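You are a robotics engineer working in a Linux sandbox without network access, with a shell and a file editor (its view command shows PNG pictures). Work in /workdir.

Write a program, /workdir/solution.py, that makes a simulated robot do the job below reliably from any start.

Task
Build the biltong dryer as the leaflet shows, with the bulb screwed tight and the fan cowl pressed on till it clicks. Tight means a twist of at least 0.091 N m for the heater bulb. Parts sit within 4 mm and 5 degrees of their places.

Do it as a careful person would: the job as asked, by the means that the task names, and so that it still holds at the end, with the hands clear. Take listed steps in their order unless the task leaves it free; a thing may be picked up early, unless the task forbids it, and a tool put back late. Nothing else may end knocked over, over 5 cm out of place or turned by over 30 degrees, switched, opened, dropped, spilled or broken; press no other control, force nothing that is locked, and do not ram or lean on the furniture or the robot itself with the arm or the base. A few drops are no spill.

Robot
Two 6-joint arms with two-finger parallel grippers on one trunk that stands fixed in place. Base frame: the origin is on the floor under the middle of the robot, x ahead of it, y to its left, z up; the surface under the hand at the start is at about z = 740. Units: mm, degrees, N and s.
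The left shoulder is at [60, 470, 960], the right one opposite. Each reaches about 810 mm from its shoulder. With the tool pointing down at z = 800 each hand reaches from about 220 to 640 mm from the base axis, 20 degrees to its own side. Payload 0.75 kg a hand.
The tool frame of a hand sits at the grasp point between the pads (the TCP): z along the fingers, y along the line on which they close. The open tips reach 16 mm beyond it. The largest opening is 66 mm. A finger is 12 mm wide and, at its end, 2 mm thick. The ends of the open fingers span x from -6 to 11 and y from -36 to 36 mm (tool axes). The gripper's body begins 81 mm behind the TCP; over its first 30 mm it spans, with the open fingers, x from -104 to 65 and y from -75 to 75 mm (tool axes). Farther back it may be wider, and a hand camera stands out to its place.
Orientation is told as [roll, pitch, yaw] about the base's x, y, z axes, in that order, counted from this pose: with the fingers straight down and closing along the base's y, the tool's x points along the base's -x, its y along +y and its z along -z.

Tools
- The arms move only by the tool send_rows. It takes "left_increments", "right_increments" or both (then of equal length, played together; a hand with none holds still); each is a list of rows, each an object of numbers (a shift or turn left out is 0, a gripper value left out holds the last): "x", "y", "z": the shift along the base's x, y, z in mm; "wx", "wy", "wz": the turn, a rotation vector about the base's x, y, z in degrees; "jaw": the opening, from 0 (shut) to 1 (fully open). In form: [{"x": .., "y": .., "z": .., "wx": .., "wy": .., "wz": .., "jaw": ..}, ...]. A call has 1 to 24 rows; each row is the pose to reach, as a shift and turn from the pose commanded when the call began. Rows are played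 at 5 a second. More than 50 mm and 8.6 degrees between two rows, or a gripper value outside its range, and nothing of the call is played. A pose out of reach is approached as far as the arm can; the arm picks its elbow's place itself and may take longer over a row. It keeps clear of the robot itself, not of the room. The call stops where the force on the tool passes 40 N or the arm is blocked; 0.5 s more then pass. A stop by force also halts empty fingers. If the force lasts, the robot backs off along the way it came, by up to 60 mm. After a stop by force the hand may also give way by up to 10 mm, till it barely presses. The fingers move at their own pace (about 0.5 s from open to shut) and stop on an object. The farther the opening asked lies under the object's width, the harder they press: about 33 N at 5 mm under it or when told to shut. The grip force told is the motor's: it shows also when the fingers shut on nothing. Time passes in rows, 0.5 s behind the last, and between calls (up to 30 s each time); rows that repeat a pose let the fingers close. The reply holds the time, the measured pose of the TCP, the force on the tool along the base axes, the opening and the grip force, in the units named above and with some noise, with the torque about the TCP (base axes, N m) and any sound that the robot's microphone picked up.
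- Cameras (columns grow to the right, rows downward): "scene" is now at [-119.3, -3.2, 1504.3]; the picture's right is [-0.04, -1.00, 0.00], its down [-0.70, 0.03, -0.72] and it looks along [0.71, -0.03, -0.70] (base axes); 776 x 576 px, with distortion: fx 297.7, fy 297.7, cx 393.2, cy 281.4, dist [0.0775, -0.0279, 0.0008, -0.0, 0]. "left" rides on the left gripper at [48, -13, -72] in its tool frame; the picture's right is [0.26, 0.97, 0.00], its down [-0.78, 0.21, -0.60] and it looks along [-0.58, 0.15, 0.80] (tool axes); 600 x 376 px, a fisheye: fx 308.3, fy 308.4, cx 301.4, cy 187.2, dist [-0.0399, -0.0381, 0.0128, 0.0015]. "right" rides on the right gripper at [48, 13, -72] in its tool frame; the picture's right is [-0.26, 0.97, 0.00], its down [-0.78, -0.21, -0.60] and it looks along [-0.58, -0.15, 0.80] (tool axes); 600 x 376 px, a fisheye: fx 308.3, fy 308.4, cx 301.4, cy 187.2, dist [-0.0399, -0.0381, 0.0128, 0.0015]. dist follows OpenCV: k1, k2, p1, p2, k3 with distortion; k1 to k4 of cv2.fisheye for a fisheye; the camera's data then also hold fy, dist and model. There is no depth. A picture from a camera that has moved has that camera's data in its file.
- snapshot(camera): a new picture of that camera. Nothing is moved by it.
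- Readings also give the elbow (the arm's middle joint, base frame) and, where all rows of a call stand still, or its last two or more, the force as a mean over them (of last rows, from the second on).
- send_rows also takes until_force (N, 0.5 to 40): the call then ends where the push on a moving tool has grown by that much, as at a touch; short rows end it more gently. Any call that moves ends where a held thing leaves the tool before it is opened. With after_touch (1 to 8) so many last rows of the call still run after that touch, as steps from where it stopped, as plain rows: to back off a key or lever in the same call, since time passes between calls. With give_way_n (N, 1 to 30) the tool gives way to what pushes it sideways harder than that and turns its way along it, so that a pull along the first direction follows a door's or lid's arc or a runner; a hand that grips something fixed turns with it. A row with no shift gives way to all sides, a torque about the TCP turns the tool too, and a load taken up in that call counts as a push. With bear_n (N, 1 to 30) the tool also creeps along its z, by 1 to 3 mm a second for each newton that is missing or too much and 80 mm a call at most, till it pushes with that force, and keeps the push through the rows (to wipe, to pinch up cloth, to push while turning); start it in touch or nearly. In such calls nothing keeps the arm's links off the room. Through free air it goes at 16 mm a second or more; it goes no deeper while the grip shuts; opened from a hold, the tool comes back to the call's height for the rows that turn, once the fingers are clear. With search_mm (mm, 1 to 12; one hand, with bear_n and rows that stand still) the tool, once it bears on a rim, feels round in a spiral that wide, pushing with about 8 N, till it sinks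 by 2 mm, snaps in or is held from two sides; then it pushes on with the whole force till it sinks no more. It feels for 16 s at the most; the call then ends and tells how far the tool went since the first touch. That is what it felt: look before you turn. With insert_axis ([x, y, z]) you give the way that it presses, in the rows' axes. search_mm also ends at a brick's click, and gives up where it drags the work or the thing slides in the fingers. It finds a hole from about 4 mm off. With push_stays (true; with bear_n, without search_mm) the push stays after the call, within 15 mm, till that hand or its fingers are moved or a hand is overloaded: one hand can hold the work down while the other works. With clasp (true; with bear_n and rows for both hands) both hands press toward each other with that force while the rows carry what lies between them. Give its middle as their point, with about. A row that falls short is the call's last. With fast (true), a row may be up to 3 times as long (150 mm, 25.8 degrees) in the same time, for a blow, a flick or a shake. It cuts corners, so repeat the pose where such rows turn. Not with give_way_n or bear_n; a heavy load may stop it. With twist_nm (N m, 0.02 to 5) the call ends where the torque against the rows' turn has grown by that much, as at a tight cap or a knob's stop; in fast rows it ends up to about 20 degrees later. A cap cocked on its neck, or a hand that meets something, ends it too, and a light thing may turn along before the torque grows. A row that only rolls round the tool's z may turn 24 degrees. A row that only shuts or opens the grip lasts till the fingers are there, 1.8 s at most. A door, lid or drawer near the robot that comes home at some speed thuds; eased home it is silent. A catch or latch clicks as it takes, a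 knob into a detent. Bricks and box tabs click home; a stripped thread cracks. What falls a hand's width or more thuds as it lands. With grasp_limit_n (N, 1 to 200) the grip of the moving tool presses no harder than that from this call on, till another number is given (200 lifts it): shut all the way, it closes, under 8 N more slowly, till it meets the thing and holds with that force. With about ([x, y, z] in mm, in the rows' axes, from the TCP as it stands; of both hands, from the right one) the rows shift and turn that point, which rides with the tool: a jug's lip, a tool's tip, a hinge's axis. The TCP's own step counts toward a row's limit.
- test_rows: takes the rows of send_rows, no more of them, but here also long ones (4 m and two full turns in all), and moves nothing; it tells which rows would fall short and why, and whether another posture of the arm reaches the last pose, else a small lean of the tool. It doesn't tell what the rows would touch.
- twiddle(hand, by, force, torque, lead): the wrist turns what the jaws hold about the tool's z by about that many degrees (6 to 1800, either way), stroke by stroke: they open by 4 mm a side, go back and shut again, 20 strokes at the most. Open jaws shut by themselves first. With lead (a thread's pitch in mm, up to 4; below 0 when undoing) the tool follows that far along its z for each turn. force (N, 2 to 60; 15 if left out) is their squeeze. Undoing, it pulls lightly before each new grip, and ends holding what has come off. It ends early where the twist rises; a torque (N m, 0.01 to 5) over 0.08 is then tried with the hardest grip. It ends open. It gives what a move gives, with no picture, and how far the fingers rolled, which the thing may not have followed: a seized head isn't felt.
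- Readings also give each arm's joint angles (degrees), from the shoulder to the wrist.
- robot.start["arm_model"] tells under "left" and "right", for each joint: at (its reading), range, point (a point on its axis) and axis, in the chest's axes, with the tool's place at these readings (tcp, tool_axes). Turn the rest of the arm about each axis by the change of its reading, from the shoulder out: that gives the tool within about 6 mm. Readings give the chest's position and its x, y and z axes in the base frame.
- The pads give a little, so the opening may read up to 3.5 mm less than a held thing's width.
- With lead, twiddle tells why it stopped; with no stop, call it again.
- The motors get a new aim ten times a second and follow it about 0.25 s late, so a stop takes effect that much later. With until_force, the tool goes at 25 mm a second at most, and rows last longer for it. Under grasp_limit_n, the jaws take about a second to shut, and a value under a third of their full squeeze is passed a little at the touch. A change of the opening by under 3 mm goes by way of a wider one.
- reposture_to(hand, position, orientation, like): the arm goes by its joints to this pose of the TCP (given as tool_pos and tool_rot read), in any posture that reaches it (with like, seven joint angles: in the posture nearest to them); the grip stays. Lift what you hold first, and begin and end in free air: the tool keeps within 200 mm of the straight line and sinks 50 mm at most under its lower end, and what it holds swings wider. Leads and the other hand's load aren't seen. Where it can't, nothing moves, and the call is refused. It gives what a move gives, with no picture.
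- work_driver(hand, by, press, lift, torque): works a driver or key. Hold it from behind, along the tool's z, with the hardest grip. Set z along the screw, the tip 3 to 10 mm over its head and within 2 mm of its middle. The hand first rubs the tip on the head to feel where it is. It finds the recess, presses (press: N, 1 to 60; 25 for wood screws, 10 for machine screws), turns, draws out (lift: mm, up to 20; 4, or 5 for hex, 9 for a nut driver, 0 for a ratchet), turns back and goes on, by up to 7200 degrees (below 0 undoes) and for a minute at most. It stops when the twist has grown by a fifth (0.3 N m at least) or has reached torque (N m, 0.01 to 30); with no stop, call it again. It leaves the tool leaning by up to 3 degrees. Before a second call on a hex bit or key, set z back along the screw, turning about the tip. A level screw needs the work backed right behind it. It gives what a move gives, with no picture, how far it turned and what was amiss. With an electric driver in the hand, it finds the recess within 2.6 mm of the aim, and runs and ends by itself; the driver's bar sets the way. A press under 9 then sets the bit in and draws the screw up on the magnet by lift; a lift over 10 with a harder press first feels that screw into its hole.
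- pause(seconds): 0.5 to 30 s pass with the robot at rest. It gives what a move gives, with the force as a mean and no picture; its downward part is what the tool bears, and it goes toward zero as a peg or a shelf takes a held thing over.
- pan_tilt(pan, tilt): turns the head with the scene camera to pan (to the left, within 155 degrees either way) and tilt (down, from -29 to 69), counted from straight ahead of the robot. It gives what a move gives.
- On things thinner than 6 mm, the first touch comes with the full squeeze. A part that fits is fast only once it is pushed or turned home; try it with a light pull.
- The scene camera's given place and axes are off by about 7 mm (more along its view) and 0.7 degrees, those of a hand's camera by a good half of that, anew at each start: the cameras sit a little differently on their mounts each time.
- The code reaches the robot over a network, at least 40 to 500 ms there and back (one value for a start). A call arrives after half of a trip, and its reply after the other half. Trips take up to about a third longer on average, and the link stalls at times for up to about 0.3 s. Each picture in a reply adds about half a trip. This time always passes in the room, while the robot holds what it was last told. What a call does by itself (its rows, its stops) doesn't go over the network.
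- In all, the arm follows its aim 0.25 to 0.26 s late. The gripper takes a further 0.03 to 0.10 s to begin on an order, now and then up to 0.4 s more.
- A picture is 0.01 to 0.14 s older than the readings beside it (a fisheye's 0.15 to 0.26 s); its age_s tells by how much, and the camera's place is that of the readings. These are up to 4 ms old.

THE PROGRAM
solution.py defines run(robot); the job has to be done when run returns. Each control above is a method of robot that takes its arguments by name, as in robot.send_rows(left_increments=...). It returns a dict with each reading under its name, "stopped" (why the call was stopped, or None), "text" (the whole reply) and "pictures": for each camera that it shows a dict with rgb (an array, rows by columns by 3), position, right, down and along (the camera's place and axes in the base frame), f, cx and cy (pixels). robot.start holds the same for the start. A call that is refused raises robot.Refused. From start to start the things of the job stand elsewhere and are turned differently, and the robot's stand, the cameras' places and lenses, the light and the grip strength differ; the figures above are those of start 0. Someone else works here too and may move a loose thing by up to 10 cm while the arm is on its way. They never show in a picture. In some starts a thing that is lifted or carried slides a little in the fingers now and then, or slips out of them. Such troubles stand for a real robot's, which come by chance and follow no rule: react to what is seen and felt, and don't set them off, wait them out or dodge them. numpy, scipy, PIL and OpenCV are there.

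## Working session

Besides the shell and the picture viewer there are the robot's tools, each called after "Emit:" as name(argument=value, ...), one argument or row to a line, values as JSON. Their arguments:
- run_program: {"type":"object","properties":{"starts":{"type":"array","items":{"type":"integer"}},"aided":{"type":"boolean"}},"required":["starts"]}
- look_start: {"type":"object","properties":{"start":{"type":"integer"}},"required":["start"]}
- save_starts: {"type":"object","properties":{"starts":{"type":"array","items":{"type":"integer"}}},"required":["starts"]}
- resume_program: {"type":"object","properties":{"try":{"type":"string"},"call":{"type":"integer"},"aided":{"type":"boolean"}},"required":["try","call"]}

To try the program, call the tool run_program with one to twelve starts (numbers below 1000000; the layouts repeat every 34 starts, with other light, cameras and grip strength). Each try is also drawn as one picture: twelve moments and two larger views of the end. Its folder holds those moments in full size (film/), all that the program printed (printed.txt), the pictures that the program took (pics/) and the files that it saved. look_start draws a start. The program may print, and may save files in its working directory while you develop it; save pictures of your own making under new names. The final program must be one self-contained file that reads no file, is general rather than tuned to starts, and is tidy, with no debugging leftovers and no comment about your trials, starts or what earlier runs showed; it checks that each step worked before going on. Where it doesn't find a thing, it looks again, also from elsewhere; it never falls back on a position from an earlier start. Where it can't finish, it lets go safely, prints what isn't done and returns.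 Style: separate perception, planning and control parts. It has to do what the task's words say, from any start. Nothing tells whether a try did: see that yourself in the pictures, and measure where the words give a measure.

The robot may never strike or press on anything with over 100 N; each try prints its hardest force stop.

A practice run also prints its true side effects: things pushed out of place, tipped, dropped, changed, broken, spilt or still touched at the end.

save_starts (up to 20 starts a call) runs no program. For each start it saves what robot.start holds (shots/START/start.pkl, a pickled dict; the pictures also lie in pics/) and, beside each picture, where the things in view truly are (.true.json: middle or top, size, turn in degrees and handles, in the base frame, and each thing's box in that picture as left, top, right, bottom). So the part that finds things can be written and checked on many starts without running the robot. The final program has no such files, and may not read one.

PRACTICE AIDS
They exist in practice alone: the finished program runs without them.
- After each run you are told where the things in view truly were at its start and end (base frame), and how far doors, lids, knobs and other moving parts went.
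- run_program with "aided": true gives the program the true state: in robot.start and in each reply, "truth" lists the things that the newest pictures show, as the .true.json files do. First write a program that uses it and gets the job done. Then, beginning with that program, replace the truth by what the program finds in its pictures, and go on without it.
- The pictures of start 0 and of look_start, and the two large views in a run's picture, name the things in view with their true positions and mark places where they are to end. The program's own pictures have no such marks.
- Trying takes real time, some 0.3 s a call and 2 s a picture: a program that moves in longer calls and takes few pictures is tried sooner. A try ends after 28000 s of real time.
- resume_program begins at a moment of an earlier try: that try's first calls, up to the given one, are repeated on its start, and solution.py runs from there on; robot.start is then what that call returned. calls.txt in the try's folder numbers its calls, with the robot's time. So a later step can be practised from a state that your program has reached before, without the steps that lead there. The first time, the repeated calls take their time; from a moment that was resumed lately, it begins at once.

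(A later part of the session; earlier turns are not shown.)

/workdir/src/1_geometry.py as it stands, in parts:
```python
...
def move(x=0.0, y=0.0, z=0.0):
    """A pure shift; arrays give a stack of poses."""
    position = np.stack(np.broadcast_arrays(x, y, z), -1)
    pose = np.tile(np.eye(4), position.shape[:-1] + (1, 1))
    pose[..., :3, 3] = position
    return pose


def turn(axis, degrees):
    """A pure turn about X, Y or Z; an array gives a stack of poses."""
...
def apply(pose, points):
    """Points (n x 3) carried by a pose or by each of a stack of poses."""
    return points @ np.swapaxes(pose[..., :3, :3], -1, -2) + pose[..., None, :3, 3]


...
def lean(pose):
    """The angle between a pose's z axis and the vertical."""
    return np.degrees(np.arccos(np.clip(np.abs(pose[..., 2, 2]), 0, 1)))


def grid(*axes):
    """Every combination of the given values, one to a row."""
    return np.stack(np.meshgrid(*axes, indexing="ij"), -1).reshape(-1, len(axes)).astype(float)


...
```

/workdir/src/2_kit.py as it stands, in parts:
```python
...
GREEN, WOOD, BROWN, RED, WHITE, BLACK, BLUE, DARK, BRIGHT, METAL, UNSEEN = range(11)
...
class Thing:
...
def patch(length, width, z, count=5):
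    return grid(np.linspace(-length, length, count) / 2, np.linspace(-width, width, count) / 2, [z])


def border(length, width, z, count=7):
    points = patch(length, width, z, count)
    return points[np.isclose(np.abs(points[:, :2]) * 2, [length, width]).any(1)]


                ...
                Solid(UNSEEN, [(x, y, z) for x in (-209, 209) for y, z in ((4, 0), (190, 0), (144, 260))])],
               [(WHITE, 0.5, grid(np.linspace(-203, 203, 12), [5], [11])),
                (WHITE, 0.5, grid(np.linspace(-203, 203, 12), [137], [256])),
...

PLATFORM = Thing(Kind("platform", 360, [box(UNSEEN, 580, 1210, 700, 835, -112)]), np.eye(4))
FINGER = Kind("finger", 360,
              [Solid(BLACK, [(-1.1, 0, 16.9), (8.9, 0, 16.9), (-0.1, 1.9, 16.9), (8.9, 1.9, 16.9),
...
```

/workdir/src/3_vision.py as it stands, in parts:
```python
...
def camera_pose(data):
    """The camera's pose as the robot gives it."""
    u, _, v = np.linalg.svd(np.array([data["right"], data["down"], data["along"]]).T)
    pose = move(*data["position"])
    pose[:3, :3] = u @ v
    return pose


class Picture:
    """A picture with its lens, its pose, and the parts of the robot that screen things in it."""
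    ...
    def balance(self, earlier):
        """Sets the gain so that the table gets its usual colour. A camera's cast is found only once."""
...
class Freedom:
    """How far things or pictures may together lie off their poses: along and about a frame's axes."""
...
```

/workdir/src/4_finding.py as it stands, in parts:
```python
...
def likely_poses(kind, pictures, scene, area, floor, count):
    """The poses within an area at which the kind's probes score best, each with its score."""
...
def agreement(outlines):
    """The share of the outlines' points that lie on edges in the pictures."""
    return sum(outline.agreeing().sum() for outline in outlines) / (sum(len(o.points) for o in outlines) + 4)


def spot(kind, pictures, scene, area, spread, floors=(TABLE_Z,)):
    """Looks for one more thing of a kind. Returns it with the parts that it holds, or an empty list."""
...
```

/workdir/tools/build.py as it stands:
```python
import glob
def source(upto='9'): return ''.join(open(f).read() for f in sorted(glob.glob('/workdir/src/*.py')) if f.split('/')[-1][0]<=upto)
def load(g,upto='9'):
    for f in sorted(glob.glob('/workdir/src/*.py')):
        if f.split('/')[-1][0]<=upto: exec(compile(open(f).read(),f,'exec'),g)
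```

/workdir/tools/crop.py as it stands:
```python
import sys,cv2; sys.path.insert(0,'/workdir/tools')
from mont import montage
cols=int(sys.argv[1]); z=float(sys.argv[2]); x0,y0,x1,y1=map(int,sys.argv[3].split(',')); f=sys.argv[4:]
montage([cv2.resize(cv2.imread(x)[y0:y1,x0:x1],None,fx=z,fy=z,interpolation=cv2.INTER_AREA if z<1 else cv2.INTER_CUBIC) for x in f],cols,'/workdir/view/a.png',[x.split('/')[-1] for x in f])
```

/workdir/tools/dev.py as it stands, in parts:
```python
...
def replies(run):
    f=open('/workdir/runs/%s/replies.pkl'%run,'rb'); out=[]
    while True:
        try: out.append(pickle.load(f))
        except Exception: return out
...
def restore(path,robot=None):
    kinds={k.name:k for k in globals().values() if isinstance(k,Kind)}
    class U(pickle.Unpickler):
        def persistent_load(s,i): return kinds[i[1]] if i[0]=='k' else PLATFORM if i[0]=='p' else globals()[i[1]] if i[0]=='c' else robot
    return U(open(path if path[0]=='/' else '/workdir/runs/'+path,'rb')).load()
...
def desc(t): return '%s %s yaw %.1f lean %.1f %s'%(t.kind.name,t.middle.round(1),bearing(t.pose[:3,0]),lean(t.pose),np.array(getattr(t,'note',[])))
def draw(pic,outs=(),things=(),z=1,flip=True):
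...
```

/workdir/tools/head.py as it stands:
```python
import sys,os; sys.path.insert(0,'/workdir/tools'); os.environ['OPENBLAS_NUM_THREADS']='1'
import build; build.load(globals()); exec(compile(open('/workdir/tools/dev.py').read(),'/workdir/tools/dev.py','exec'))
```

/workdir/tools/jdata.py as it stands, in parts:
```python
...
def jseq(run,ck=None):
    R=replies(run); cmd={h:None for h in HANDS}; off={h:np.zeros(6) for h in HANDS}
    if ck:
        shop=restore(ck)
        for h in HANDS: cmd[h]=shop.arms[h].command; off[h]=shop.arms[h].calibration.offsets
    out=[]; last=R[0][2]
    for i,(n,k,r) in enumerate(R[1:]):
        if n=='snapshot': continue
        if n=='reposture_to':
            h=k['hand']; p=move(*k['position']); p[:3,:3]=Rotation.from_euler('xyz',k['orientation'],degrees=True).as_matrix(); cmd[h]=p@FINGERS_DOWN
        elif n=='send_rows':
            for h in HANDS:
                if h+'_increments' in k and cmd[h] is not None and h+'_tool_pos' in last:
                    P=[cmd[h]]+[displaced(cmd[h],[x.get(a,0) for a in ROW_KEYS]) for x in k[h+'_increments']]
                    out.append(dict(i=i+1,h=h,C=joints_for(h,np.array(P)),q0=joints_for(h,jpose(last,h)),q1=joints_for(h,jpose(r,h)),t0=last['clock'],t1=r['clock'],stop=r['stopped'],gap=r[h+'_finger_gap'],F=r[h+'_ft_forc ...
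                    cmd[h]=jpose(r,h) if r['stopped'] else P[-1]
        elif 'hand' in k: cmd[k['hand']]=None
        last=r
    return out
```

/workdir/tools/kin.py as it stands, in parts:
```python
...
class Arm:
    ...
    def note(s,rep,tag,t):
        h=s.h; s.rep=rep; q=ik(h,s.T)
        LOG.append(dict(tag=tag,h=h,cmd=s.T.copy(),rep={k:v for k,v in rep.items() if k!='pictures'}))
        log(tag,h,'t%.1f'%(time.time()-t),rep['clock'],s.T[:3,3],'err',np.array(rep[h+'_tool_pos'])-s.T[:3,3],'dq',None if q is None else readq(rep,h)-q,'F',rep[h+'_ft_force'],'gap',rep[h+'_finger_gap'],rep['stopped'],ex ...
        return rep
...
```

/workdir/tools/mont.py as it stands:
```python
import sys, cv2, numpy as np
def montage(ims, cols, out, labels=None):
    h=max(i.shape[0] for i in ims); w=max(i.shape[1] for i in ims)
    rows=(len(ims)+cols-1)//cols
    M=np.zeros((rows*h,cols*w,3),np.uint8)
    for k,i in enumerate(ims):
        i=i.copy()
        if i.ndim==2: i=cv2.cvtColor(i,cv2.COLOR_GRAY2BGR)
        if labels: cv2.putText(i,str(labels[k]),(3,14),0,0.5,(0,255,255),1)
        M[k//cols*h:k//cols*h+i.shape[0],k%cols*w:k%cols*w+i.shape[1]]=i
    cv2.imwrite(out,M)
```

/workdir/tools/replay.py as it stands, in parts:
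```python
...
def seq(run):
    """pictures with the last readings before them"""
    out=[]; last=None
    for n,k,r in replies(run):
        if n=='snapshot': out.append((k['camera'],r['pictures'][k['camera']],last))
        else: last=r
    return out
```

Emit:
run_program(
  starts=[1,3,4,5,8,9,10,11,12,13,14,15],
  aided=true,
)

```text
start 1: the program ran to its end; ended at 102 s after 39 calls; force stops 0; side effects: none; picture: runs/025_start1/film.png
truly, at the start (base frame, mm): dryer base middle [681.0, 255.0, 765.0], turned 139.0 degrees; corner post middle [522.0, -3.0, 845.0], turned -85.0 degrees; corner post middle [527.0, -63.0, 845.0], turned -85.0 degrees; corner post middle [532.0, -123.0, 845.0], turned -85.0 degrees; corner post middle [537.0, -182.0, 845.0], turned -85.0 degrees; notched pane middle [578.0, 529.0, 837.0], turned -70.0 degrees; mesh panel middle [503.0, 501.0, 837.0], turned -70.0 degrees; notched pane middle [616.0, 542.0, 837.0], turned -70.0 degrees; mesh panel middle [540.0, 515.0, 837.0], turned -70.0 degrees; hanging rod middle [563.0, -249.0, 745.0], turned 8.0 degrees; hanging rod middle [385.0, 115.0, 745.0], turned -64.0 degrees; hanging rod middle [441.0, 9.0, 762.0], turned -91.0 degrees; bulb shield middle [483.0, -320.0, 773.0], turned 105.0 degrees; drip dish middle [420.0, 196.0, 749.0], turned -41.0 degrees; drip dish middle [295.0, -85.0, 749.0], turned -13.0 degrees; dryer lid middle [349.0, 385.0, 754.0], turned -99.0 degrees
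truly, at the end (base frame, mm): dryer base middle [681.0, 255.0, 765.0], turned 139.0 degrees; corner post middle [522.0, -3.0, 845.0], turned -85.0 degrees; corner post middle [527.0, -63.0, 845.0], turned -85.0 degrees; corner post middle [532.0, -123.0, 845.0], turned -85.0 degrees; corner post middle [537.0, -182.0, 845.0], turned -85.0 degrees; notched pane middle [578.0, 529.0, 837.0], turned -70.0 degrees; mesh panel middle [503.0, 501.0, 837.0], turned -70.0 degrees; notched pane middle [616.0, 542.0, 837.0], turned -70.0 degrees; mesh panel middle [540.0, 515.0, 837.0], turned -70.0 degrees; hanging rod middle [563.0, -249.0, 745.0], turned 8.0 degrees; hanging rod middle [385.0, 115.0, 745.0], turned -64.0 degrees; hanging rod middle [441.0, 9.0, 762.0], turned -91.0 degrees; bulb shield middle [483.0, -320.0, 773.0], turned 105.0 degrees; drip dish middle [420.0, 196.0, 749.0], turned -41.0 degrees; drip dish middle [295.0, -85.0, 749.0], turned -13.0 degrees; dryer lid middle [349.0, 385.0, 754.0], turned -99.0 degrees
24

start 3: the program ran to its end; ended at 110 s after 41 calls; force stops 0; side effects: none; picture: runs/025_start3/film.png
truly, at the start (base frame, mm): dryer base middle [526.0, 78.0, 765.0], turned 9.0 degrees; corner post middle [589.0, -113.0, 845.0], turned -92.0 degrees; corner post middle [587.0, -173.0, 845.0], turned -92.0 degrees; corner post middle [585.0, -233.0, 845.0], turned -92.0 degrees; corner post middle [583.0, -293.0, 845.0], turned -92.0 degrees; notched pane middle [643.0, 326.0, 837.0], turned -79.0 degrees; mesh panel middle [564.0, 310.0, 837.0], turned -79.0 degrees; notched pane middle [682.0, 334.0, 837.0], turned -79.0 degrees; mesh panel middle [603.0, 318.0, 837.0], turned -79.0 degrees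; hanging rod middle [335.0, -188.0, 763.0], turned 119.0 degrees; hanging rod middle [669.0, -259.0, 745.0], turned -106.0 degrees; hanging rod middle [501.0, -147.0, 761.0], turned 89.0 degrees; bulb shield middle [563.0, -389.0, 773.0], turned -81.0 degrees; drip dish middle [368.0, -434.0, 749.0], turned -97.0 degrees; drip dish middle [314.0, -184.0, 749.0], turned 13.0 degrees; dryer lid middle [370.0, 335.0, 754.0], turned -85.0 degrees
truly, at the end (base frame, mm): dryer base middle [526.0, 78.0, 765.0], turned 9.0 degrees; corner post middle [589.0, -113.0, 845.0], turned -92.0 degrees; corner post middle [587.0, -173.0, 845.0], turned -92.0 degrees; corner post middle [585.0, -233.0, 845.0], turned -92.0 degrees; corner post middle [583.0, -293.0, 845.0], turned -92.0 degrees; notched pane middle [643.0, 326.0, 837.0], turned -79.0 degrees; mesh panel middle [564.0, 310.0, 837.0], turned -79.0 degrees; notched pane middle [682.0, 334.0, 837.0], turned -79.0 degrees; mesh panel middle [603.0, 318.0, 837.0], turned -79.0 degrees; hanging rod middle [335.0, -188.0, 763.0], turned 119.0 degrees; hanging rod middle [669.0, -259.0, 745.0], turned -106.0 degrees; hanging rod middle [501.0, -147.0, 761.0], turned 89.0 degrees; bulb shield middle [563.0, -389.0, 773.0], turned -81.0 degrees; drip dish middle [368.0, -434.0, 749.0], turned -97.0 degrees; drip dish middle [314.0, -184.0, 749.0], turned 13.0 degrees; dryer lid middle [370.0, 335.0, 754.0], turned -85.0 degrees
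24

start 4: the program ran to its end; ended at 109 s after 41 calls; force stops 0; side effects: none; picture: runs/025_start4/film.png
truly, at the start (base frame, mm): dryer base middle [541.0, 18.0, 765.0], turned 4.0 degrees; corner post middle [569.0, -189.0, 845.0], turned -99.0 degrees; corner post middle [559.0, -249.0, 845.0], turned -99.0 degrees; corner post middle [550.0, -308.0, 845.0], turned -99.0 degrees; corner post middle [540.0, -367.0, 845.0], turned -99.0 degrees; notched pane middle [535.0, 323.0, 837.0], turned -96.0 degrees; mesh panel middle [456.0, 332.0, 837.0], turned -96.0 degrees; notched pane middle [575.0, 319.0, 837.0], turned -96.0 degrees; mesh panel middle [495.0, 327.0, 837.0], turned -96.0 degrees; hanging rod middle [328.0, -230.0, 745.0], turned -75.0 degrees; hanging rod middle [641.0, -200.0, 745.0], turned 94.0 degrees; hanging rod middle [324.0, -373.0, 763.0], turned 92.0 degrees; bulb shield middle [289.0, -510.0, 773.0], turned 177.0 degrees; drip dish middle [320.0, 88.0, 749.0], turned -66.0 degrees; drip dish middle [302.0, -349.0, 749.0], turned -3.0 degrees; dryer lid middle [330.0, 311.0, 754.0], turned -91.0 degrees
truly, at the end (base frame, mm): dryer base middle [541.0, 18.0, 765.0], turned 4.0 degrees; corner post middle [569.0, -189.0, 845.0], turned -99.0 degrees; corner post middle [559.0, -249.0, 845.0], turned -99.0 degrees; corner post middle [550.0, -308.0, 845.0], turned -99.0 degrees; corner post middle [540.0, -367.0, 845.0], turned -99.0 degrees; notched pane middle [535.0, 323.0, 837.0], turned -96.0 degrees; mesh panel middle [456.0, 332.0, 837.0], turned -96.0 degrees; notched pane middle [575.0, 319.0, 837.0], turned -96.0 degrees; mesh panel middle [495.0, 327.0, 837.0], turned -96.0 degrees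; hanging rod middle [328.0, -230.0, 745.0], turned -75.0 degrees; hanging rod middle [641.0, -200.0, 745.0], turned 94.0 degrees; hanging rod middle [324.0, -373.0, 763.0], turned 92.0 degrees; bulb shield middle [289.0, -510.0, 773.0], turned 177.0 degrees; drip dish middle [320.0, 88.0, 749.0], turned -66.0 degrees; drip dish middle [302.0, -349.0, 749.0], turned -3.0 degrees; dryer lid middle [330.0, 311.0, 754.0], turned -91.0 degrees
23

start 5: the program ran to its end; ended at 102 s after 39 calls; force stops 0; side effects: none; picture: runs/025_start5/film.png
truly, at the start (base frame, mm): dryer base middle [654.0, 195.0, 765.0], turned 175.0 degrees; corner post middle [551.0, -85.0, 845.0], turned -78.0 degrees; corner post middle [563.0, -144.0, 845.0], turned -78.0 degrees; corner post middle [576.0, -202.0, 845.0], turned -78.0 degrees; corner post middle [589.0, -261.0, 845.0], turned -78.0 degrees; notched pane middle [565.0, 411.0, 837.0], turned -66.0 degrees; mesh panel middle [492.0, 379.0, 837.0], turned -66.0 degrees; notched pane middle [602.0, 427.0, 837.0], turned -66.0 degrees; mesh panel middle [528.0, 395.0, 837.0], turned -66.0 degrees; hanging rod middle [404.0, 133.0, 745.0], turned 148.0 degrees; hanging rod middle [422.0, 22.0, 745.0], turned -133.0 degrees; hanging rod middle [239.0, -384.0, 745.0], turned 99.0 degrees; bulb shield middle [386.0, -298.0, 773.0], turned 4.0 degrees; drip dish middle [526.0, 5.0, 749.0], turned 71.0 degrees; drip dish middle [491.0, -364.0, 749.0], turned 15.0 degrees; dryer lid middle [326.0, 400.0, 754.0], turned -98.0 degrees
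truly, at the end (base frame, mm): dryer base middle [654.0, 195.0, 765.0], turned 175.0 degrees; corner post middle [551.0, -85.0, 845.0], turned -78.0 degrees; corner post middle [563.0, -144.0, 845.0], turned -78.0 degrees; corner post middle [576.0, -202.0, 845.0], turned -78.0 degrees; corner post middle [589.0, -261.0, 845.0], turned -78.0 degrees; notched pane middle [565.0, 411.0, 837.0], turned -66.0 degrees; mesh panel middle [492.0, 379.0, 837.0], turned -66.0 degrees; notched pane middle [602.0, 427.0, 837.0], turned -66.0 degrees; mesh panel middle [528.0, 395.0, 837.0], turned -66.0 degrees; hanging rod middle [404.0, 133.0, 745.0], turned 148.0 degrees; hanging rod middle [422.0, 22.0, 745.0], turned -133.0 degrees; hanging rod middle [239.0, -384.0, 745.0], turned 99.0 degrees; bulb shield middle [386.0, -298.0, 773.0], turned 4.0 degrees; drip dish middle [526.0, 5.0, 749.0], turned 71.0 degrees; drip dish middle [491.0, -364.0, 749.0], turned 15.0 degrees; dryer lid middle [326.0, 400.0, 754.0], turned -98.0 degrees
23

start 8: the program ran to its end; ended at 106 s after 40 calls; force stops 0; side effects: none; picture: runs/025_start8/film.png
truly, at the start (base frame, mm): dryer base middle [566.0, 123.0, 765.0], turned 3.0 degrees; corner post middle [563.0, -135.0, 845.0], turned -102.0 degrees; corner post middle [550.0, -194.0, 845.0], turned -102.0 degrees; corner post middle [538.0, -253.0, 845.0], turned -102.0 degrees; corner post middle [525.0, -311.0, 845.0], turned -102.0 degrees; notched pane middle [579.0, 353.0, 837.0], turned -76.0 degrees; mesh panel middle [502.0, 333.0, 837.0], turned -76.0 degrees; notched pane middle [618.0, 363.0, 837.0], turned -76.0 degrees; mesh panel middle [540.0, 343.0, 837.0], turned -76.0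 degrees; hanging rod middle [330.0, 178.0, 745.0], turned -61.0 degrees; hanging rod middle [335.0, -164.0, 745.0], turned 98.0 degrees; hanging rod middle [579.0, -22.0, 745.0], turned 153.0 degrees; bulb shield middle [345.0, -370.0, 773.0], turned 65.0 degrees; drip dish middle [386.0, 14.0, 749.0], turned 117.0 degrees; drip dish middle [286.0, -186.0, 749.0], turned -7.0 degrees; dryer lid middle [366.0, 422.0, 754.0], turned -91.0 degrees
truly, at the end (base frame, mm): dryer base middle [566.0, 123.0, 765.0], turned 3.0 degrees; corner post middle [563.0, -135.0, 845.0], turned -102.0 degrees; corner post middle [550.0, -194.0, 845.0], turned -102.0 degrees; corner post middle [538.0, -253.0, 845.0], turned -102.0 degrees; corner post middle [525.0, -311.0, 845.0], turned -102.0 degrees; notched pane middle [579.0, 353.0, 837.0], turned -76.0 degrees; mesh panel middle [502.0, 333.0, 837.0], turned -76.0 degrees; notched pane middle [618.0, 363.0, 837.0], turned -76.0 degrees; mesh panel middle [540.0, 343.0, 837.0], turned -76.0 degrees; hanging rod middle [330.0, 178.0, 745.0], turned -61.0 degrees; hanging rod middle [335.0, -164.0, 745.0], turned 98.0 degrees; hanging rod middle [579.0, -22.0, 745.0], turned 153.0 degrees; bulb shield middle [345.0, -370.0, 773.0], turned 65.0 degrees; drip dish middle [386.0, 14.0, 749.0], turned 117.0 degrees; drip dish middle [286.0, -186.0, 749.0], turned -7.0 degrees; dryer lid middle [366.0, 422.0, 754.0], turned -91.0 degrees
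24

start 9: the program ran to its end; ended at 88 s after 35 calls; force stops 0; side effects: none; picture: runs/025_start9/film.png
truly, at the start (base frame, mm): dryer base middle [588.0, 163.0, 765.0], turned -98.0 degrees; corner post middle [647.0, -118.0, 845.0], turned -82.0 degrees; corner post middle [655.0, -178.0, 845.0], turned -82.0 degrees; corner post middle [664.0, -237.0, 845.0], turned -82.0 degrees; corner post middle [672.0, -297.0, 845.0], turned -82.0 degrees; notched pane middle [588.0, 433.0, 837.0], turned -96.0 degrees; mesh panel middle [508.0, 441.0, 837.0], turned -96.0 degrees; notched pane middle [627.0, 429.0, 837.0], turned -96.0 degrees; mesh panel middle [548.0, 437.0, 837.0], turned -96.0 degrees; hanging rod middle [335.0, -74.0, 745.0], turned -159.0 degrees; hanging rod middle [497.0, -78.0, 762.0], turned -72.0 degrees; hanging rod middle [442.0, -387.0, 745.0], turned -156.0 degrees; bulb shield middle [317.0, -22.0, 773.0], turned 16.0 degrees; drip dish middle [404.0, 129.0, 749.0], turned 4.0 degrees; drip dish middle [324.0, -150.0, 749.0], turned -14.0 degrees; dryer lid middle [359.0, 358.0, 754.0], turned -89.0 degrees
truly, at the end (base frame, mm): dryer base middle [588.0, 163.0, 765.0], turned -98.0 degrees; corner post middle [647.0, -118.0, 845.0], turned -82.0 degrees; corner post middle [655.0, -178.0, 845.0], turned -82.0 degrees; corner post middle [664.0, -237.0, 845.0], turned -82.0 degrees; corner post middle [672.0, -297.0, 845.0], turned -82.0 degrees; notched pane middle [588.0, 433.0, 837.0], turned -96.0 degrees; mesh panel middle [508.0, 441.0, 837.0], turned -96.0 degrees; notched pane middle [627.0, 429.0, 837.0], turned -96.0 degrees; mesh panel middle [548.0, 437.0, 837.0], turned -96.0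 degrees; hanging rod middle [335.0, -74.0, 745.0], turned -159.0 degrees; hanging rod middle [497.0, -78.0, 762.0], turned -72.0 degrees; hanging rod middle [442.0, -387.0, 745.0], turned -156.0 degrees; bulb shield middle [317.0, -22.0, 773.0], turned 16.0 degrees; drip dish middle [404.0, 129.0, 749.0], turned 4.0 degrees; drip dish middle [324.0, -150.0, 749.0], turned -14.0 degrees; dryer lid middle [359.0, 358.0, 754.0], turned -89.0 degrees
23

start 10: the program ran to its end; ended at 99 s after 39 calls; force stops 0; side effects: none; picture: runs/025_start10/film.png
truly, at the start (base frame, mm): dryer base middle [526.0, 104.0, 765.0], turned -3.0 degrees; corner post middle [644.0, -91.0, 845.0], turned -85.0 degrees; corner post middle [650.0, -151.0, 845.0], turned -85.0 degrees; corner post middle [655.0, -210.0, 845.0], turned -85.0 degrees; corner post middle [660.0, -270.0, 845.0], turned -85.0 degrees; notched pane middle [644.0, 372.0, 837.0], turned -65.0 degrees; mesh panel middle [572.0, 338.0, 837.0], turned -65.0 degrees; notched pane middle [680.0, 389.0, 837.0], turned -65.0 degrees; mesh panel middle [608.0, 355.0, 837.0], turned -65.0 degrees; hanging rod middle [316.0, -111.0, 761.0], turned 112.0 degrees; hanging rod middle [376.0, -448.0, 745.0], turned 127.0 degrees; hanging rod middle [399.0, -276.0, 745.0], turned 85.0 degrees; bulb shield middle [470.0, -459.0, 773.0], turned -165.0 degrees; drip dish middle [331.0, -137.0, 749.0], turned -1.0 degrees; drip dish middle [331.0, -286.0, 749.0], turned 16.0 degrees; dryer lid middle [356.0, 333.0, 754.0], turned -84.0 degrees
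truly, at the end (base frame, mm): dryer base middle [526.0, 104.0, 765.0], turned -3.0 degrees; corner post middle [644.0, -91.0, 845.0], turned -85.0 degrees; corner post middle [650.0, -151.0, 845.0], turned -85.0 degrees; corner post middle [655.0, -210.0, 845.0], turned -85.0 degrees; corner post middle [660.0, -270.0, 845.0], turned -85.0 degrees; notched pane middle [644.0, 372.0, 837.0], turned -65.0 degrees; mesh panel middle [572.0, 338.0, 837.0], turned -65.0 degrees; notched pane middle [680.0, 389.0, 837.0], turned -65.0 degrees; mesh panel middle [608.0, 355.0, 837.0], turned -65.0 degrees; hanging rod middle [316.0, -111.0, 761.0], turned 112.0 degrees; hanging rod middle [376.0, -448.0, 745.0], turned 127.0 degrees; hanging rod middle [399.0, -276.0, 745.0], turned 85.0 degrees; bulb shield middle [470.0, -459.0, 773.0], turned -165.0 degrees; drip dish middle [331.0, -137.0, 749.0], turned -1.0 degrees; drip dish middle [331.0, -286.0, 749.0], turned 16.0 degrees; dryer lid middle [356.0, 333.0, 754.0], turned -84.0 degrees
24

start 11: the program ran to its end; ended at 98 s after 37 calls; force stops 0; side effects: none; picture: runs/025_start11/film.png
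truly, at the start (base frame, mm): dryer base middle [439.0, 161.0, 765.0], turned -91.0 degrees; corner post middle [529.0, -38.0, 845.0], turned -91.0 degrees; corner post middle [528.0, -98.0, 845.0], turned -91.0 degrees; corner post middle [527.0, -158.0, 845.0], turned -91.0 degrees; corner post middle [526.0, -218.0, 845.0], turned -91.0 degrees; notched pane middle [640.0, 386.0, 837.0], turned -77.0 degrees; mesh panel middle [562.0, 367.0, 837.0], turned -77.0 degrees; notched pane middle [679.0, 395.0, 837.0], turned -77.0 degrees; mesh panel middle [601.0, 376.0, 837.0], turned -77.0 degrees; hanging rod middle [591.0, 58.0, 745.0], turned -138.0 degrees; hanging rod middle [335.0, -158.0, 745.0], turned 88.0 degrees; hanging rod middle [643.0, -195.0, 745.0], turned 84.0 degrees; bulb shield middle [303.0, -309.0, 773.0], turned -87.0 degrees; drip dish middle [277.0, 47.0, 749.0], turned -95.0 degrees; drip dish middle [254.0, -183.0, 749.0], turned 15.0 degrees; dryer lid middle [336.0, 438.0, 754.0], turned -85.0 degrees
truly, at the end (base frame, mm): dryer base middle [439.0, 161.0, 765.0], turned -91.0 degrees; corner post middle [529.0, -38.0, 845.0], turned -91.0 degrees; corner post middle [528.0, -98.0, 845.0], turned -91.0 degrees; corner post middle [527.0, -158.0, 845.0], turned -91.0 degrees; corner post middle [526.0, -218.0, 845.0], turned -91.0 degrees; notched pane middle [640.0, 386.0, 837.0], turned -77.0 degrees; mesh panel middle [562.0, 367.0, 837.0], turned -77.0 degrees; notched pane middle [679.0, 395.0, 837.0], turned -77.0 degrees; mesh panel middle [601.0, 376.0, 837.0], turned -77.0 degrees; hanging rod middle [591.0, 58.0, 745.0], turned -138.0 degrees; hanging rod middle [335.0, -158.0, 745.0], turned 88.0 degrees; hanging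 rod middle [643.0, -195.0, 745.0], turned 84.0 degrees; bulb shield middle [303.0, -309.0, 773.0], turned -87.0 degrees; drip dish middle [277.0, 47.0, 749.0], turned -95.0 degrees; drip dish middle [254.0, -183.0, 749.0], turned 15.0 degrees; dryer lid middle [336.0, 438.0, 754.0], turned -85.0 degrees
24

start 12: the program ran to its end; ended at 95 s after 39 calls; force stops 0; side effects: none; picture: runs/025_start12/film.png
truly, at the start (base frame, mm): dryer base middle [484.0, -27.0, 765.0], turned -93.0 degrees; corner post middle [575.0, -238.0, 845.0], turned -92.0 degrees; corner post middle [573.0, -298.0, 845.0], turned -92.0 degrees; corner post middle [570.0, -357.0, 845.0], turned -92.0 degrees; corner post middle [568.0, -417.0, 845.0], turned -92.0 degrees; notched pane middle [622.0, 230.0, 837.0], turned -64.0 degrees; mesh panel middle [550.0, 195.0, 837.0], turned -64.0 degrees; notched pane middle [658.0, 247.0, 837.0], turned -64.0 degrees; mesh panel middle [586.0, 212.0, 837.0], turned -64.0 degrees; hanging rod middle [608.0, -80.0, 745.0], turned 77.0 degrees; hanging rod middle [691.0, -145.0, 745.0], turned -67.0 degrees; hanging rod middle [339.0, -141.0, 745.0], turned 100.0 degrees; bulb shield middle [486.0, -500.0, 773.0], turned -172.0 degrees; drip dish middle [323.0, -39.0, 749.0], turned -128.0 degrees; drip dish middle [337.0, -322.0, 749.0], turned 6.0 degrees; dryer lid middle [363.0, 247.0, 754.0], turned -90.0 degrees
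truly, at the end (base frame, mm): dryer base middle [484.0, -27.0, 765.0], turned -93.0 degrees; corner post middle [575.0, -238.0, 845.0], turned -92.0 degrees; corner post middle [573.0, -298.0, 845.0], turned -92.0 degrees; corner post middle [570.0, -357.0, 845.0], turned -92.0 degrees; corner post middle [568.0, -417.0, 845.0], turned -92.0 degrees; notched pane middle [622.0, 230.0, 837.0], turned -64.0 degrees; mesh panel middle [550.0, 195.0, 837.0], turned -64.0 degrees; notched pane middle [658.0, 247.0, 837.0], turned -64.0 degrees; mesh panel middle [586.0, 212.0, 837.0], turned -64.0 degrees; hanging rod middle [608.0, -80.0, 745.0], turned 77.0 degrees; hanging rod middle [691.0, -145.0, 745.0], turned -67.0 degrees; hanging rod middle [339.0, -141.0, 745.0], turned 100.0 degrees; bulb shield middle [486.0, -500.0, 773.0], turned -172.0 degrees; drip dish middle [323.0, -39.0, 749.0], turned -128.0 degrees; drip dish middle [337.0, -322.0, 749.0], turned 6.0 degrees; dryer lid middle [363.0, 247.0, 754.0], turned -90.0 degrees
24

start 13: the program ran to its end; ended at 93 s after 36 calls; force stops 0; side effects: none; picture: runs/025_start13/film.png
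truly, at the start (base frame, mm): dryer base middle [578.0, 194.0, 765.0], turned 158.0 degrees; corner post middle [521.0, -70.0, 845.0], turned -88.0 degrees; corner post middle [523.0, -130.0, 845.0], turned -88.0 degrees; corner post middle [524.0, -190.0, 845.0], turned -88.0 degrees; corner post middle [526.0, -250.0, 845.0], turned -88.0 degrees; notched pane middle [546.0, 452.0, 837.0], turned -76.0 degrees; mesh panel middle [468.0, 433.0, 837.0], turned -76.0 degrees; notched pane middle [585.0, 462.0, 837.0], turned -76.0 degrees; mesh panel middle [507.0, 442.0, 837.0], turned -76.0 degrees; hanging rod middle [350.0, 105.0, 745.0], turned 104.0 degrees; hanging rod middle [609.0, -10.0, 745.0], turned 100.0 degrees; hanging rod middle [280.0, -82.0, 745.0], turned 158.0 degrees; bulb shield middle [409.0, -237.0, 773.0], turned 121.0 degrees; drip dish middle [275.0, 104.0, 749.0], turned 98.0 degrees; drip dish middle [273.0, -141.0, 749.0], turned -2.0 degrees; dryer lid middle [324.0, 435.0, 754.0], turned -83.0 degrees
truly, at the end (base frame, mm): dryer base middle [578.0, 194.0, 765.0], turned 158.0 degrees; corner post middle [521.0, -70.0, 845.0], turned -88.0 degrees; corner post middle [523.0, -130.0, 845.0], turned -88.0 degrees; corner post middle [524.0, -190.0, 845.0], turned -88.0 degrees; corner post middle [526.0, -250.0, 845.0], turned -88.0 degrees; notched pane middle [546.0, 452.0, 837.0], turned -76.0 degrees; mesh panel middle [468.0, 433.0, 837.0], turned -76.0 degrees; notched pane middle [585.0, 462.0, 837.0], turned -76.0 degrees; mesh panel middle [507.0, 442.0, 837.0], turned -76.0 degrees; hanging rod middle [350.0, 105.0, 745.0], turned 104.0 degrees; hanging rod middle [609.0, -10.0, 745.0], turned 100.0 degrees; hanging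 rod middle [280.0, -82.0, 745.0], turned 158.0 degrees; bulb shield middle [409.0, -237.0, 773.0], turned 121.0 degrees; drip dish middle [275.0, 104.0, 749.0], turned 98.0 degrees; drip dish middle [273.0, -141.0, 749.0], turned -2.0 degrees; dryer lid middle [324.0, 435.0, 754.0], turned -83.0 degrees
23

start 14: the program ran to its end; ended at 106 s after 39 calls; force stops 0; side effects: none; picture: runs/025_start14/film.png
truly, at the start (base frame, mm): dryer base middle [429.0, -22.0, 765.0], turned -96.0 degrees; corner post middle [535.0, -200.0, 845.0], turned -90.0 degrees; corner post middle [535.0, -260.0, 845.0], turned -90.0 degrees; corner post middle [535.0, -320.0, 845.0], turned -90.0 degrees; corner post middle [535.0, -380.0, 845.0], turned -90.0 degrees; notched pane middle [640.0, 277.0, 837.0], turned -67.0 degrees; mesh panel middle [566.0, 246.0, 837.0], turned -67.0 degrees; notched pane middle [677.0, 292.0, 837.0], turned -67.0 degrees; mesh panel middle [603.0, 261.0, 837.0], turned -67.0 degrees; hanging rod middle [609.0, -92.0, 745.0], turned 172.0 degrees; hanging rod middle [295.0, -290.0, 745.0], turned 129.0 degrees; hanging rod middle [247.0, -460.0, 745.0], turned 84.0 degrees; bulb shield middle [626.0, -210.0, 773.0], turned 96.0 degrees; drip dish middle [259.0, -125.0, 749.0], turned 13.0 degrees; drip dish middle [436.0, -454.0, 749.0], turned 174.0 degrees; dryer lid middle [340.0, 330.0, 754.0], turned -68.0 degrees
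truly, at the end (base frame, mm): dryer base middle [429.0, -22.0, 765.0], turned -96.0 degrees; corner post middle [535.0, -200.0, 845.0], turned -90.0 degrees; corner post middle [535.0, -260.0, 845.0], turned -90.0 degrees; corner post middle [535.0, -320.0, 845.0], turned -90.0 degrees; corner post middle [535.0, -380.0, 845.0], turned -90.0 degrees; notched pane middle [640.0, 277.0, 837.0], turned -67.0 degrees; mesh panel middle [566.0, 246.0, 837.0], turned -67.0 degrees; notched pane middle [677.0, 292.0, 837.0], turned -67.0 degrees; mesh panel middle [603.0, 261.0, 837.0], turned -67.0 degrees; hanging rod middle [609.0, -92.0, 745.0], turned 172.0 degrees; hanging rod middle [295.0, -290.0, 745.0], turned 129.0 degrees; hanging rod middle [247.0, -460.0, 745.0], turned 84.0 degrees; bulb shield middle [626.0, -210.0, 773.0], turned 96.0 degrees; drip dish middle [259.0, -125.0, 749.0], turned 13.0 degrees; drip dish middle [436.0, -454.0, 749.0], turned 174.0 degrees; dryer lid middle [340.0, 330.0, 754.0], turned -68.0 degrees
24

start 15: the program ran to its end; ended at 107 s after 40 calls; force stops 0; side effects: none; picture: runs/025_start15/film.png
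truly, at the start (base frame, mm): dryer base middle [430.0, 125.0, 765.0], turned -85.0 degrees; corner post middle [593.0, -119.0, 845.0], turned -103.0 degrees; corner post middle [580.0, -178.0, 845.0], turned -103.0 degrees; corner post middle [567.0, -236.0, 845.0], turned -103.0 degrees; corner post middle [553.0, -295.0, 845.0], turned -103.0 degrees; notched pane middle [584.0, 356.0, 837.0], turned -126.0 degrees; mesh panel middle [519.0, 403.0, 837.0], turned -126.0 degrees; notched pane middle [617.0, 333.0, 837.0], turned -126.0 degrees; mesh panel middle [552.0, 380.0, 837.0], turned -126.0 degrees; hanging rod middle [378.0, -400.0, 745.0], turned 166.0 degrees; hanging rod middle [255.0, -40.0, 763.0], turned -148.0 degrees; hanging rod middle [578.0, 2.0, 745.0], turned -126.0 degrees; bulb shield middle [411.0, -297.0, 773.0], turned -94.0 degrees; drip dish middle [242.0, -63.0, 749.0], turned -2.0 degrees; drip dish middle [337.0, -442.0, 749.0], turned -66.0 degrees; dryer lid middle [366.0, 384.0, 754.0], turned -90.0 degrees
truly, at the end (base frame, mm): dryer base middle [430.0, 125.0, 765.0], turned -85.0 degrees; corner post middle [593.0, -119.0, 845.0], turned -103.0 degrees; corner post middle [580.0, -178.0, 845.0], turned -103.0 degrees; corner post middle [567.0, -236.0, 845.0], turned -103.0 degrees; corner post middle [553.0, -295.0, 845.0], turned -103.0 degrees; notched pane middle [584.0, 356.0, 837.0], turned -126.0 degrees; mesh panel middle [519.0, 403.0, 837.0], turned -126.0 degrees; notched pane middle [617.0, 333.0, 837.0], turned -126.0 degrees; mesh panel middle [552.0, 380.0, 837.0], turned -126.0 degrees; hanging rod middle [378.0, -400.0, 745.0], turned 166.0 degrees; hanging rod middle [255.0, -40.0, 763.0], turned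 -148.0 degrees; hanging rod middle [578.0, 2.0, 745.0], turned -126.0 degrees; bulb shield middle [411.0, -297.0, 773.0], turned -94.0 degrees; drip dish middle [242.0, -63.0, 749.0], turned -2.0 degrees; drip dish middle [337.0, -442.0, 749.0], turned -66.0 degrees; dryer lid middle [366.0, 384.0, 754.0], turned -90.0 degrees
24
```

```bash
cd /workdir && cat > tools/svcheck.py <<'E'
exec(open('/workdir/tools/head.py').read()); import glob
for d in sys.argv[1:]:
    ck=sorted(glob.glob(d+'/ck*.pkl'),key=lambda s:int(s.split('ck')[-1][:-4]))[0]; shop=restore('/workdir/'+ck)
    s=''
    for k in dict.fromkeys(LARGE_KINDS+SMALL_KINDS):
        ts=shop.all(k); n=(LARGE_KINDS+SMALL_KINDS).count(k)
        if len(ts)<n: s+=' MISSING '+k.name
        for t in ts:
            if t.note[0]*t.note[1]<.42 or lean(t.pose)>5 and k is not ROD: s+=' | '+desc(t)
    print(d[5:],s)
E
STDOUT=1 python tools/svcheck.py runs/025*
```

```text
025_start1  | post stand [531.8 -90.  755.9] yaw 95.4 lean 0.1 [0.42 0.8 ]
025_start10  | leaflet [ 846.  -250.7  871.5] yaw -86.0 lean 0.0 [0.44 0.86] | post stand [ 650.2 -179.5  756. ] yaw 95.1 lean 0.1 [0.37 0.76] | dish [ 328.6 -134.6  750.5] yaw -1.4 lean 2.0 [0.4  0.67] | fan [ 643.5 -360.1  750.5] yaw 51.0 lean 4.5 [0.52 0.64]
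025_start11  | post stand [ 530.3 -128.3  755.7] yaw 89.1 lean 0.1 [0.42 0.82] | fan [ 405.5 -234.5  751.3] yaw 61.0 lean 6.2 [0.62 0.71]
025_start12  | post stand [ 569.1 -326.7  756. ] yaw 87.7 lean 0.1 [0.48 0.75]
025_start13  MISSING leaflet
025_start14  | leaflet [ 778.5 -350.8  871.5] yaw -89.4 lean 0.0 [0.51 0.82] | post stand [ 536.7 -289.1  755.9] yaw 89.9 lean 0.1 [0.38 0.77]
025_start15  | leaflet [ 787.2 -218.2  871.6] yaw -91.1 lean 0.0 [0.48 0.55] | post stand [ 569.  -206.8  756. ] yaw 77.0 lean 0.2 [0.43 0.79] | dish [238.  -60.3 750.7] yaw -2.3 lean 1.5 [0.5  0.73]
025_start3  | post stand [ 588.5 -204.1  755.9] yaw 87.7 lean 0.1 [0.4  0.75] | dish [ 315.6 -183.3  748.9] yaw 11.6 lean 1.9 [0.48 0.61]
025_start4  MISSING leaflet
025_start5  | base [649.6 200.8 763.8] yaw 175.6 lean 0.0 [0.55 0.7 ] MISSING leaflet | post stand [ 568.  -168.   755.9] yaw 102.5 lean 0.1 [0.57 0.65] | fan [ 591.3 -354.7  749.8] yaw 2.8 lean 1.3 [0.56 0.7 ]
025_start8  | post stand [ 550.7 -222.1  755.9] yaw 78.1 lean 0.1 [0.45 0.84]
025_start9  MISSING leaflet
```

```bash
cd /workdir && python tools/crop.py 2 1.1 130,90,650,390 $(for s in 4 5 9 13; do ls runs/025_start$s/pics/*scene.png | tail -1; done)
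```

```text
(no output)
```

View /workdir/view/a.png

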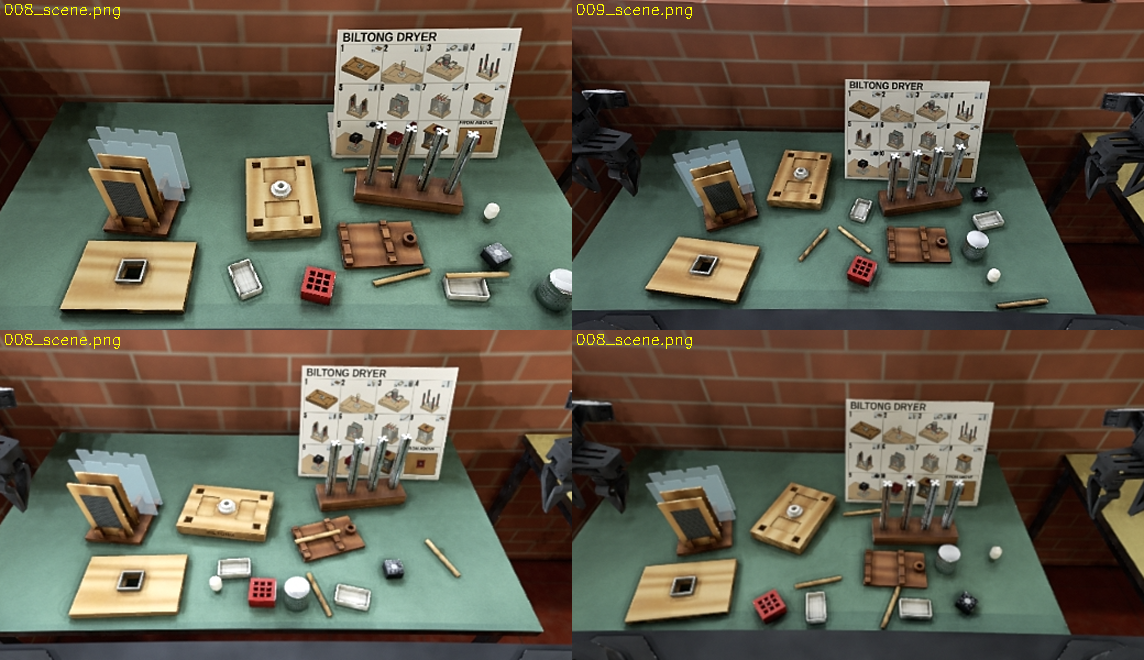

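```bash
cd /workdir && cat > /tmp/t.py <<'E'
exec(open('/workdir/tools/head.py').read()); import glob
for d in sorted(glob.glob('runs/025*')+glob.glob('runs/009*')):
    R=replies(d[5:]); data=[r['pictures']['scene'] for n,k,r in R if n=='snapshot' and k['camera']=='scene'][0]
    p=Picture(data,camera_pose(data)); p.balance(None); out=[]
    for C in (WHITE,BRIGHT):
        LEAFLET.solids[0].colour=C; LEAFLET.probes=[(C,w,P) for _,w,P in LEAFLET.probes]
        g=list(likely_poses(LEAFLET,[p],[PLATFORM],WORK_AREA,TABLE_Z,4))
        f=spot(LEAFLET,[p],[PLATFORM],WORK_AREA,ON_TABLE)
        out.append((np.array([s for s,_ in g][:2]),desc(f[0])[8:] if f else None))
    print(d[9:],*out[0],'|',*out[1])
E
STDOUT=1 python /tmp/t.py
```

```text
start0 [0.39 0.32] [ 829.2 -353.7  871.5] yaw -81.1 lean 0.0 [0.39 0.82] | [0.37 0.31] None
start2 [0.46 0.34] [ 803.3 -181.4  871.6] yaw -92.9 lean 0.0 [0.46 0.76] | [0.3  0.28] None
start6 [0.6  0.43] [ 778.8 -300.7  871.5] yaw -92.4 lean 0.0 [0.6  0.87] | [0.42 0.38] [ 779.5 -300.9  871.5] yaw -92.5 lean 0.0 [0.42 0.84]
start7 [0.52 0.42] [ 857.9 -170.2  871.5] yaw -88.6 lean 0.0 [0.52 0.92] | [0.38 0.32] [ 858.8 -170.2  871.5] yaw -88.7 lean 0.0 [0.38 0.86]
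start1 [0.47 0.4 ] [ 748.7 -149.2  871.5] yaw -86.4 lean 0.0 [0.47 0.9 ] | [0.39 0.33] [ 749.4 -149.3  871.5] yaw -86.5 lean 0.0 [0.39 0.85]
start10 [0.44 0.37] [ 846.  -250.7  871.5] yaw -86.0 lean 0.0 [0.44 0.86] | [0.38 0.36] [ 847.4 -251.   871.5] yaw -86.2 lean 0.0 [0.38 0.79]
start11 [0.53 0.44] [ 767.6 -118.5  871.4] yaw -89.3 lean 0.0 [0.53 0.89] | [0.41 0.39] [ 767.7 -118.5  871.4] yaw -89.3 lean 0.0 [0.41 0.86]
start12 [0.5  0.42] [ 845.2 -311.5  871.5] yaw -90.7 lean 0.0 [0.5  0.88] | [0.37 0.34] [ 845.5 -311.5  871.5] yaw -90.7 lean 0.0 [0.32 0.83]
start13 [0.38 0.36] None | [0.35 0.32] None
start14 [0.51 0.41] [ 778.5 -350.8  871.5] yaw -89.4 lean 0.0 [0.51 0.82] | [0.42 0.38] [ 779.8 -351.1  871.5] yaw -89.7 lean 0.0 [0.42 0.74]
start15 [0.48 0.38] [ 787.2 -218.2  871.6] yaw -91.1 lean 0.0 [0.48 0.55] | [0.41 0.36] None
start3 [0.49 0.4 ] [ 827.  -321.7  871.5] yaw -90.8 lean 0.0 [0.49 0.88] | [0.36 0.33] [ 827.2 -321.8  871.5] yaw -90.9 lean 0.0 [0.36 0.8 ]
start4 [0.43 0.41] None | [0.41 0.41] [ 798.6 -325.6  871.5] yaw -92.1 lean 0.0 [0.4  0.62]
start5 [0.47 0.39] None | [0.34 0.34] None
start8 [0.51 0.41] [ 765.9 -275.3  871.5] yaw -90.5 lean 0.0 [0.51 0.87] | [0.41 0.39] [ 767.2 -275.5  871.5] yaw -90.8 lean 0.0 [0.41 0.84]
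start9 [0.39 0.35] None | [] None
```

```bash
cd /workdir && python - <<'E'
import re
s=open('src/2_kit.py').read()
a=s.index('               [(WHITE, 0.5, grid(np.linspace(-203'); b=s.index('\nPLATFORM =')
s=s[:a]+'''               [(colour, weight, apply(move(0, 70, 132) @ turn(X, 61.6), points).round()) for colour in (WHITE, BRIGHT)
                for weight, points in ((0.4, patch(390, 270, 0, 7)), (0.4, border(400, 280, 0)), (-0.7, border(450, 330, 0)))])
'''+s[b:]
open('src/2_kit.py','w').write(s)
E
sed -i 's/for C in (WHITE,BRIGHT):/for C in (WHITE,BRIGHT):/; s/; LEAFLET.probes=.*$//' /tmp/t.py; STDOUT=1 python /tmp/t.py | cut -c1-170
```

```text
start0 [0.58 0.52] [ 829.2 -353.7  871.5] yaw -81.1 lean 0.0 [0.58 0.82] | [0.58 0.52] [ 831.2 -354.2  871.5] yaw -81.3 lean 0.0 [0.58 0.76]
start2 [0.69 0.57] [ 803.6 -181.5  871.6] yaw -93.0 lean 0.0 [0.69 0.79] | [0.69 0.57] [ 809.8 -182.2  871.6] yaw -93.1 lean 0.0 [0.69 0.68]
start6 [0.85 0.71] [ 778.8 -300.6  871.5] yaw -92.5 lean 0.0 [0.85 0.87] | [0.85 0.71] [ 779.5 -300.9  871.5] yaw -92.6 lean 0.0 [0.85 0.84]
start7 [0.74 0.62] [ 857.6 -170.2  871.5] yaw -88.5 lean 0.0 [0.74 0.92] | [0.74 0.62] [ 858.7 -170.3  871.5] yaw -88.6 lean 0.0 [0.74 0.86]
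start1 [0.73 0.62] [ 748.7 -149.2  871.5] yaw -86.4 lean 0.0 [0.73 0.9 ] | [0.73 0.62] [ 749.4 -149.3  871.5] yaw -86.5 lean 0.0 [0.73 0.85]
start10 [0.68 0.56] [ 846.  -250.7  871.5] yaw -86.0 lean 0.0 [0.68 0.86] | [0.68 0.56] [ 847.3 -251.   871.5] yaw -86.2 lean 0.0 [0.68 0.79]
start11 [0.85 0.74] [ 767.6 -118.5  871.4] yaw -89.3 lean 0.0 [0.85 0.9 ] | [0.85 0.74] [ 767.7 -118.5  871.4] yaw -89.3 lean 0.0 [0.85 0.86]
start12 [0.72 0.63] [ 845.2 -311.4  871.5] yaw -90.7 lean 0.0 [0.72 0.89] | [0.72 0.63] [ 845.5 -311.5  871.5] yaw -90.7 lean 0.0 [0.72 0.83]
start13 [0.7  0.62] None | [0.7  0.62] [ 781.3 -168.4  871.5] yaw -94.4 lean 0.0 [0.62 0.47]
start14 [0.77 0.66] [ 778.5 -350.8  871.5] yaw -89.4 lean 0.0 [0.77 0.82] | [0.77 0.66] [ 779.8 -351.2  871.5] yaw -89.7 lean 0.0 [0.77 0.73]
start15 [0.83 0.71] [ 786.8 -218.2  871.6] yaw -91.0 lean 0.0 [0.83 0.55] | [0.83 0.71] [ 786.6 -218.2  871.6] yaw -90.9 lean 0.0 [0.83 0.55]
start3 [0.74 0.61] [ 827.  -321.7  871.5] yaw -90.8 lean 0.0 [0.74 0.88] | [0.74 0.61] [ 827.2 -321.8  871.5] yaw -90.9 lean 0.0 [0.74 0.8 ]
start4 [0.82 0.71] [ 798.9 -324.5  871.5] yaw -93.6 lean 0.0 [0.71 0.51] | [0.82 0.71] [ 799.1 -325.1  871.5] yaw -92.6 lean 0.0 [0.71 0.6 ]
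start5 [0.68 0.6 ] None | [0.68 0.6 ] None
start8 [0.79 0.67] [ 766.  -275.3  871.5] yaw -90.6 lean 0.0 [0.79 0.87] | [0.79 0.67] [ 767.1 -275.5  871.5] yaw -90.8 lean 0.0 [0.79 0.84]
start9 [0.66 0.55] [ 858.  -242.5  871.6] yaw -93.8 lean 0.0 [0.66 0.61] | [0.66 0.55] [ 866.5 -243.6  871.5] yaw -95.5 lean 0.0 [0.66 0.5 ]
```

```bash
cd /workdir && cat > /tmp/t.py <<'E'
exec(open('/workdir/tools/head.py').read()); import glob
ims=[]
for d in ['025_start%d'%i for i in (4,5,9,13,15,8)]:
    R=replies(d); data=[r['pictures']['scene'] for n,k,r in R if n=='snapshot' and k['camera']=='scene'][0]
    p=Picture(data,camera_pose(data)); p.balance(None); out=[]
    s,pose=next(likely_poses(LEAFLET,[p],[PLATFORM],WORK_AREA,TABLE_Z,4)); t=Thing(LEAFLET,pose)
    f=Freedom([t],pose,(15,15,.1,4,.05,6)); o=fit([p],[t],[f],[t],(8,5,3,2)); print(d,f.used,agreement(o))
    ims.append(draw(p,o,[],2)[180:560,740:1300])
montage(ims[:4],2,'view/a.png')
E
STDOUT=1 python /tmp/t.py
```

```text
025_start4 [ 4.21 10.66  0.03  0.88 -0.01 -2.03] 0.487012987012987
025_start5 [ -3.25  -0.52  -0.01 -11.38   0.    -2.81] 0.8311688311688312
025_start9 [ 4.24 13.84  0.03  3.29 -0.01  1.21] 0.5584415584415584
025_start13 [-14.08   4.9    0.02   4.26  -0.    -2.83] 0.5584415584415584
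025_start15 [-8.61  7.33  0.02  2.53 -0.01 -0.41] 0.551948051948052
025_start8 [ 9.53 10.96  0.03  0.41 -0.01 -0.33] 0.8766233766233766
```

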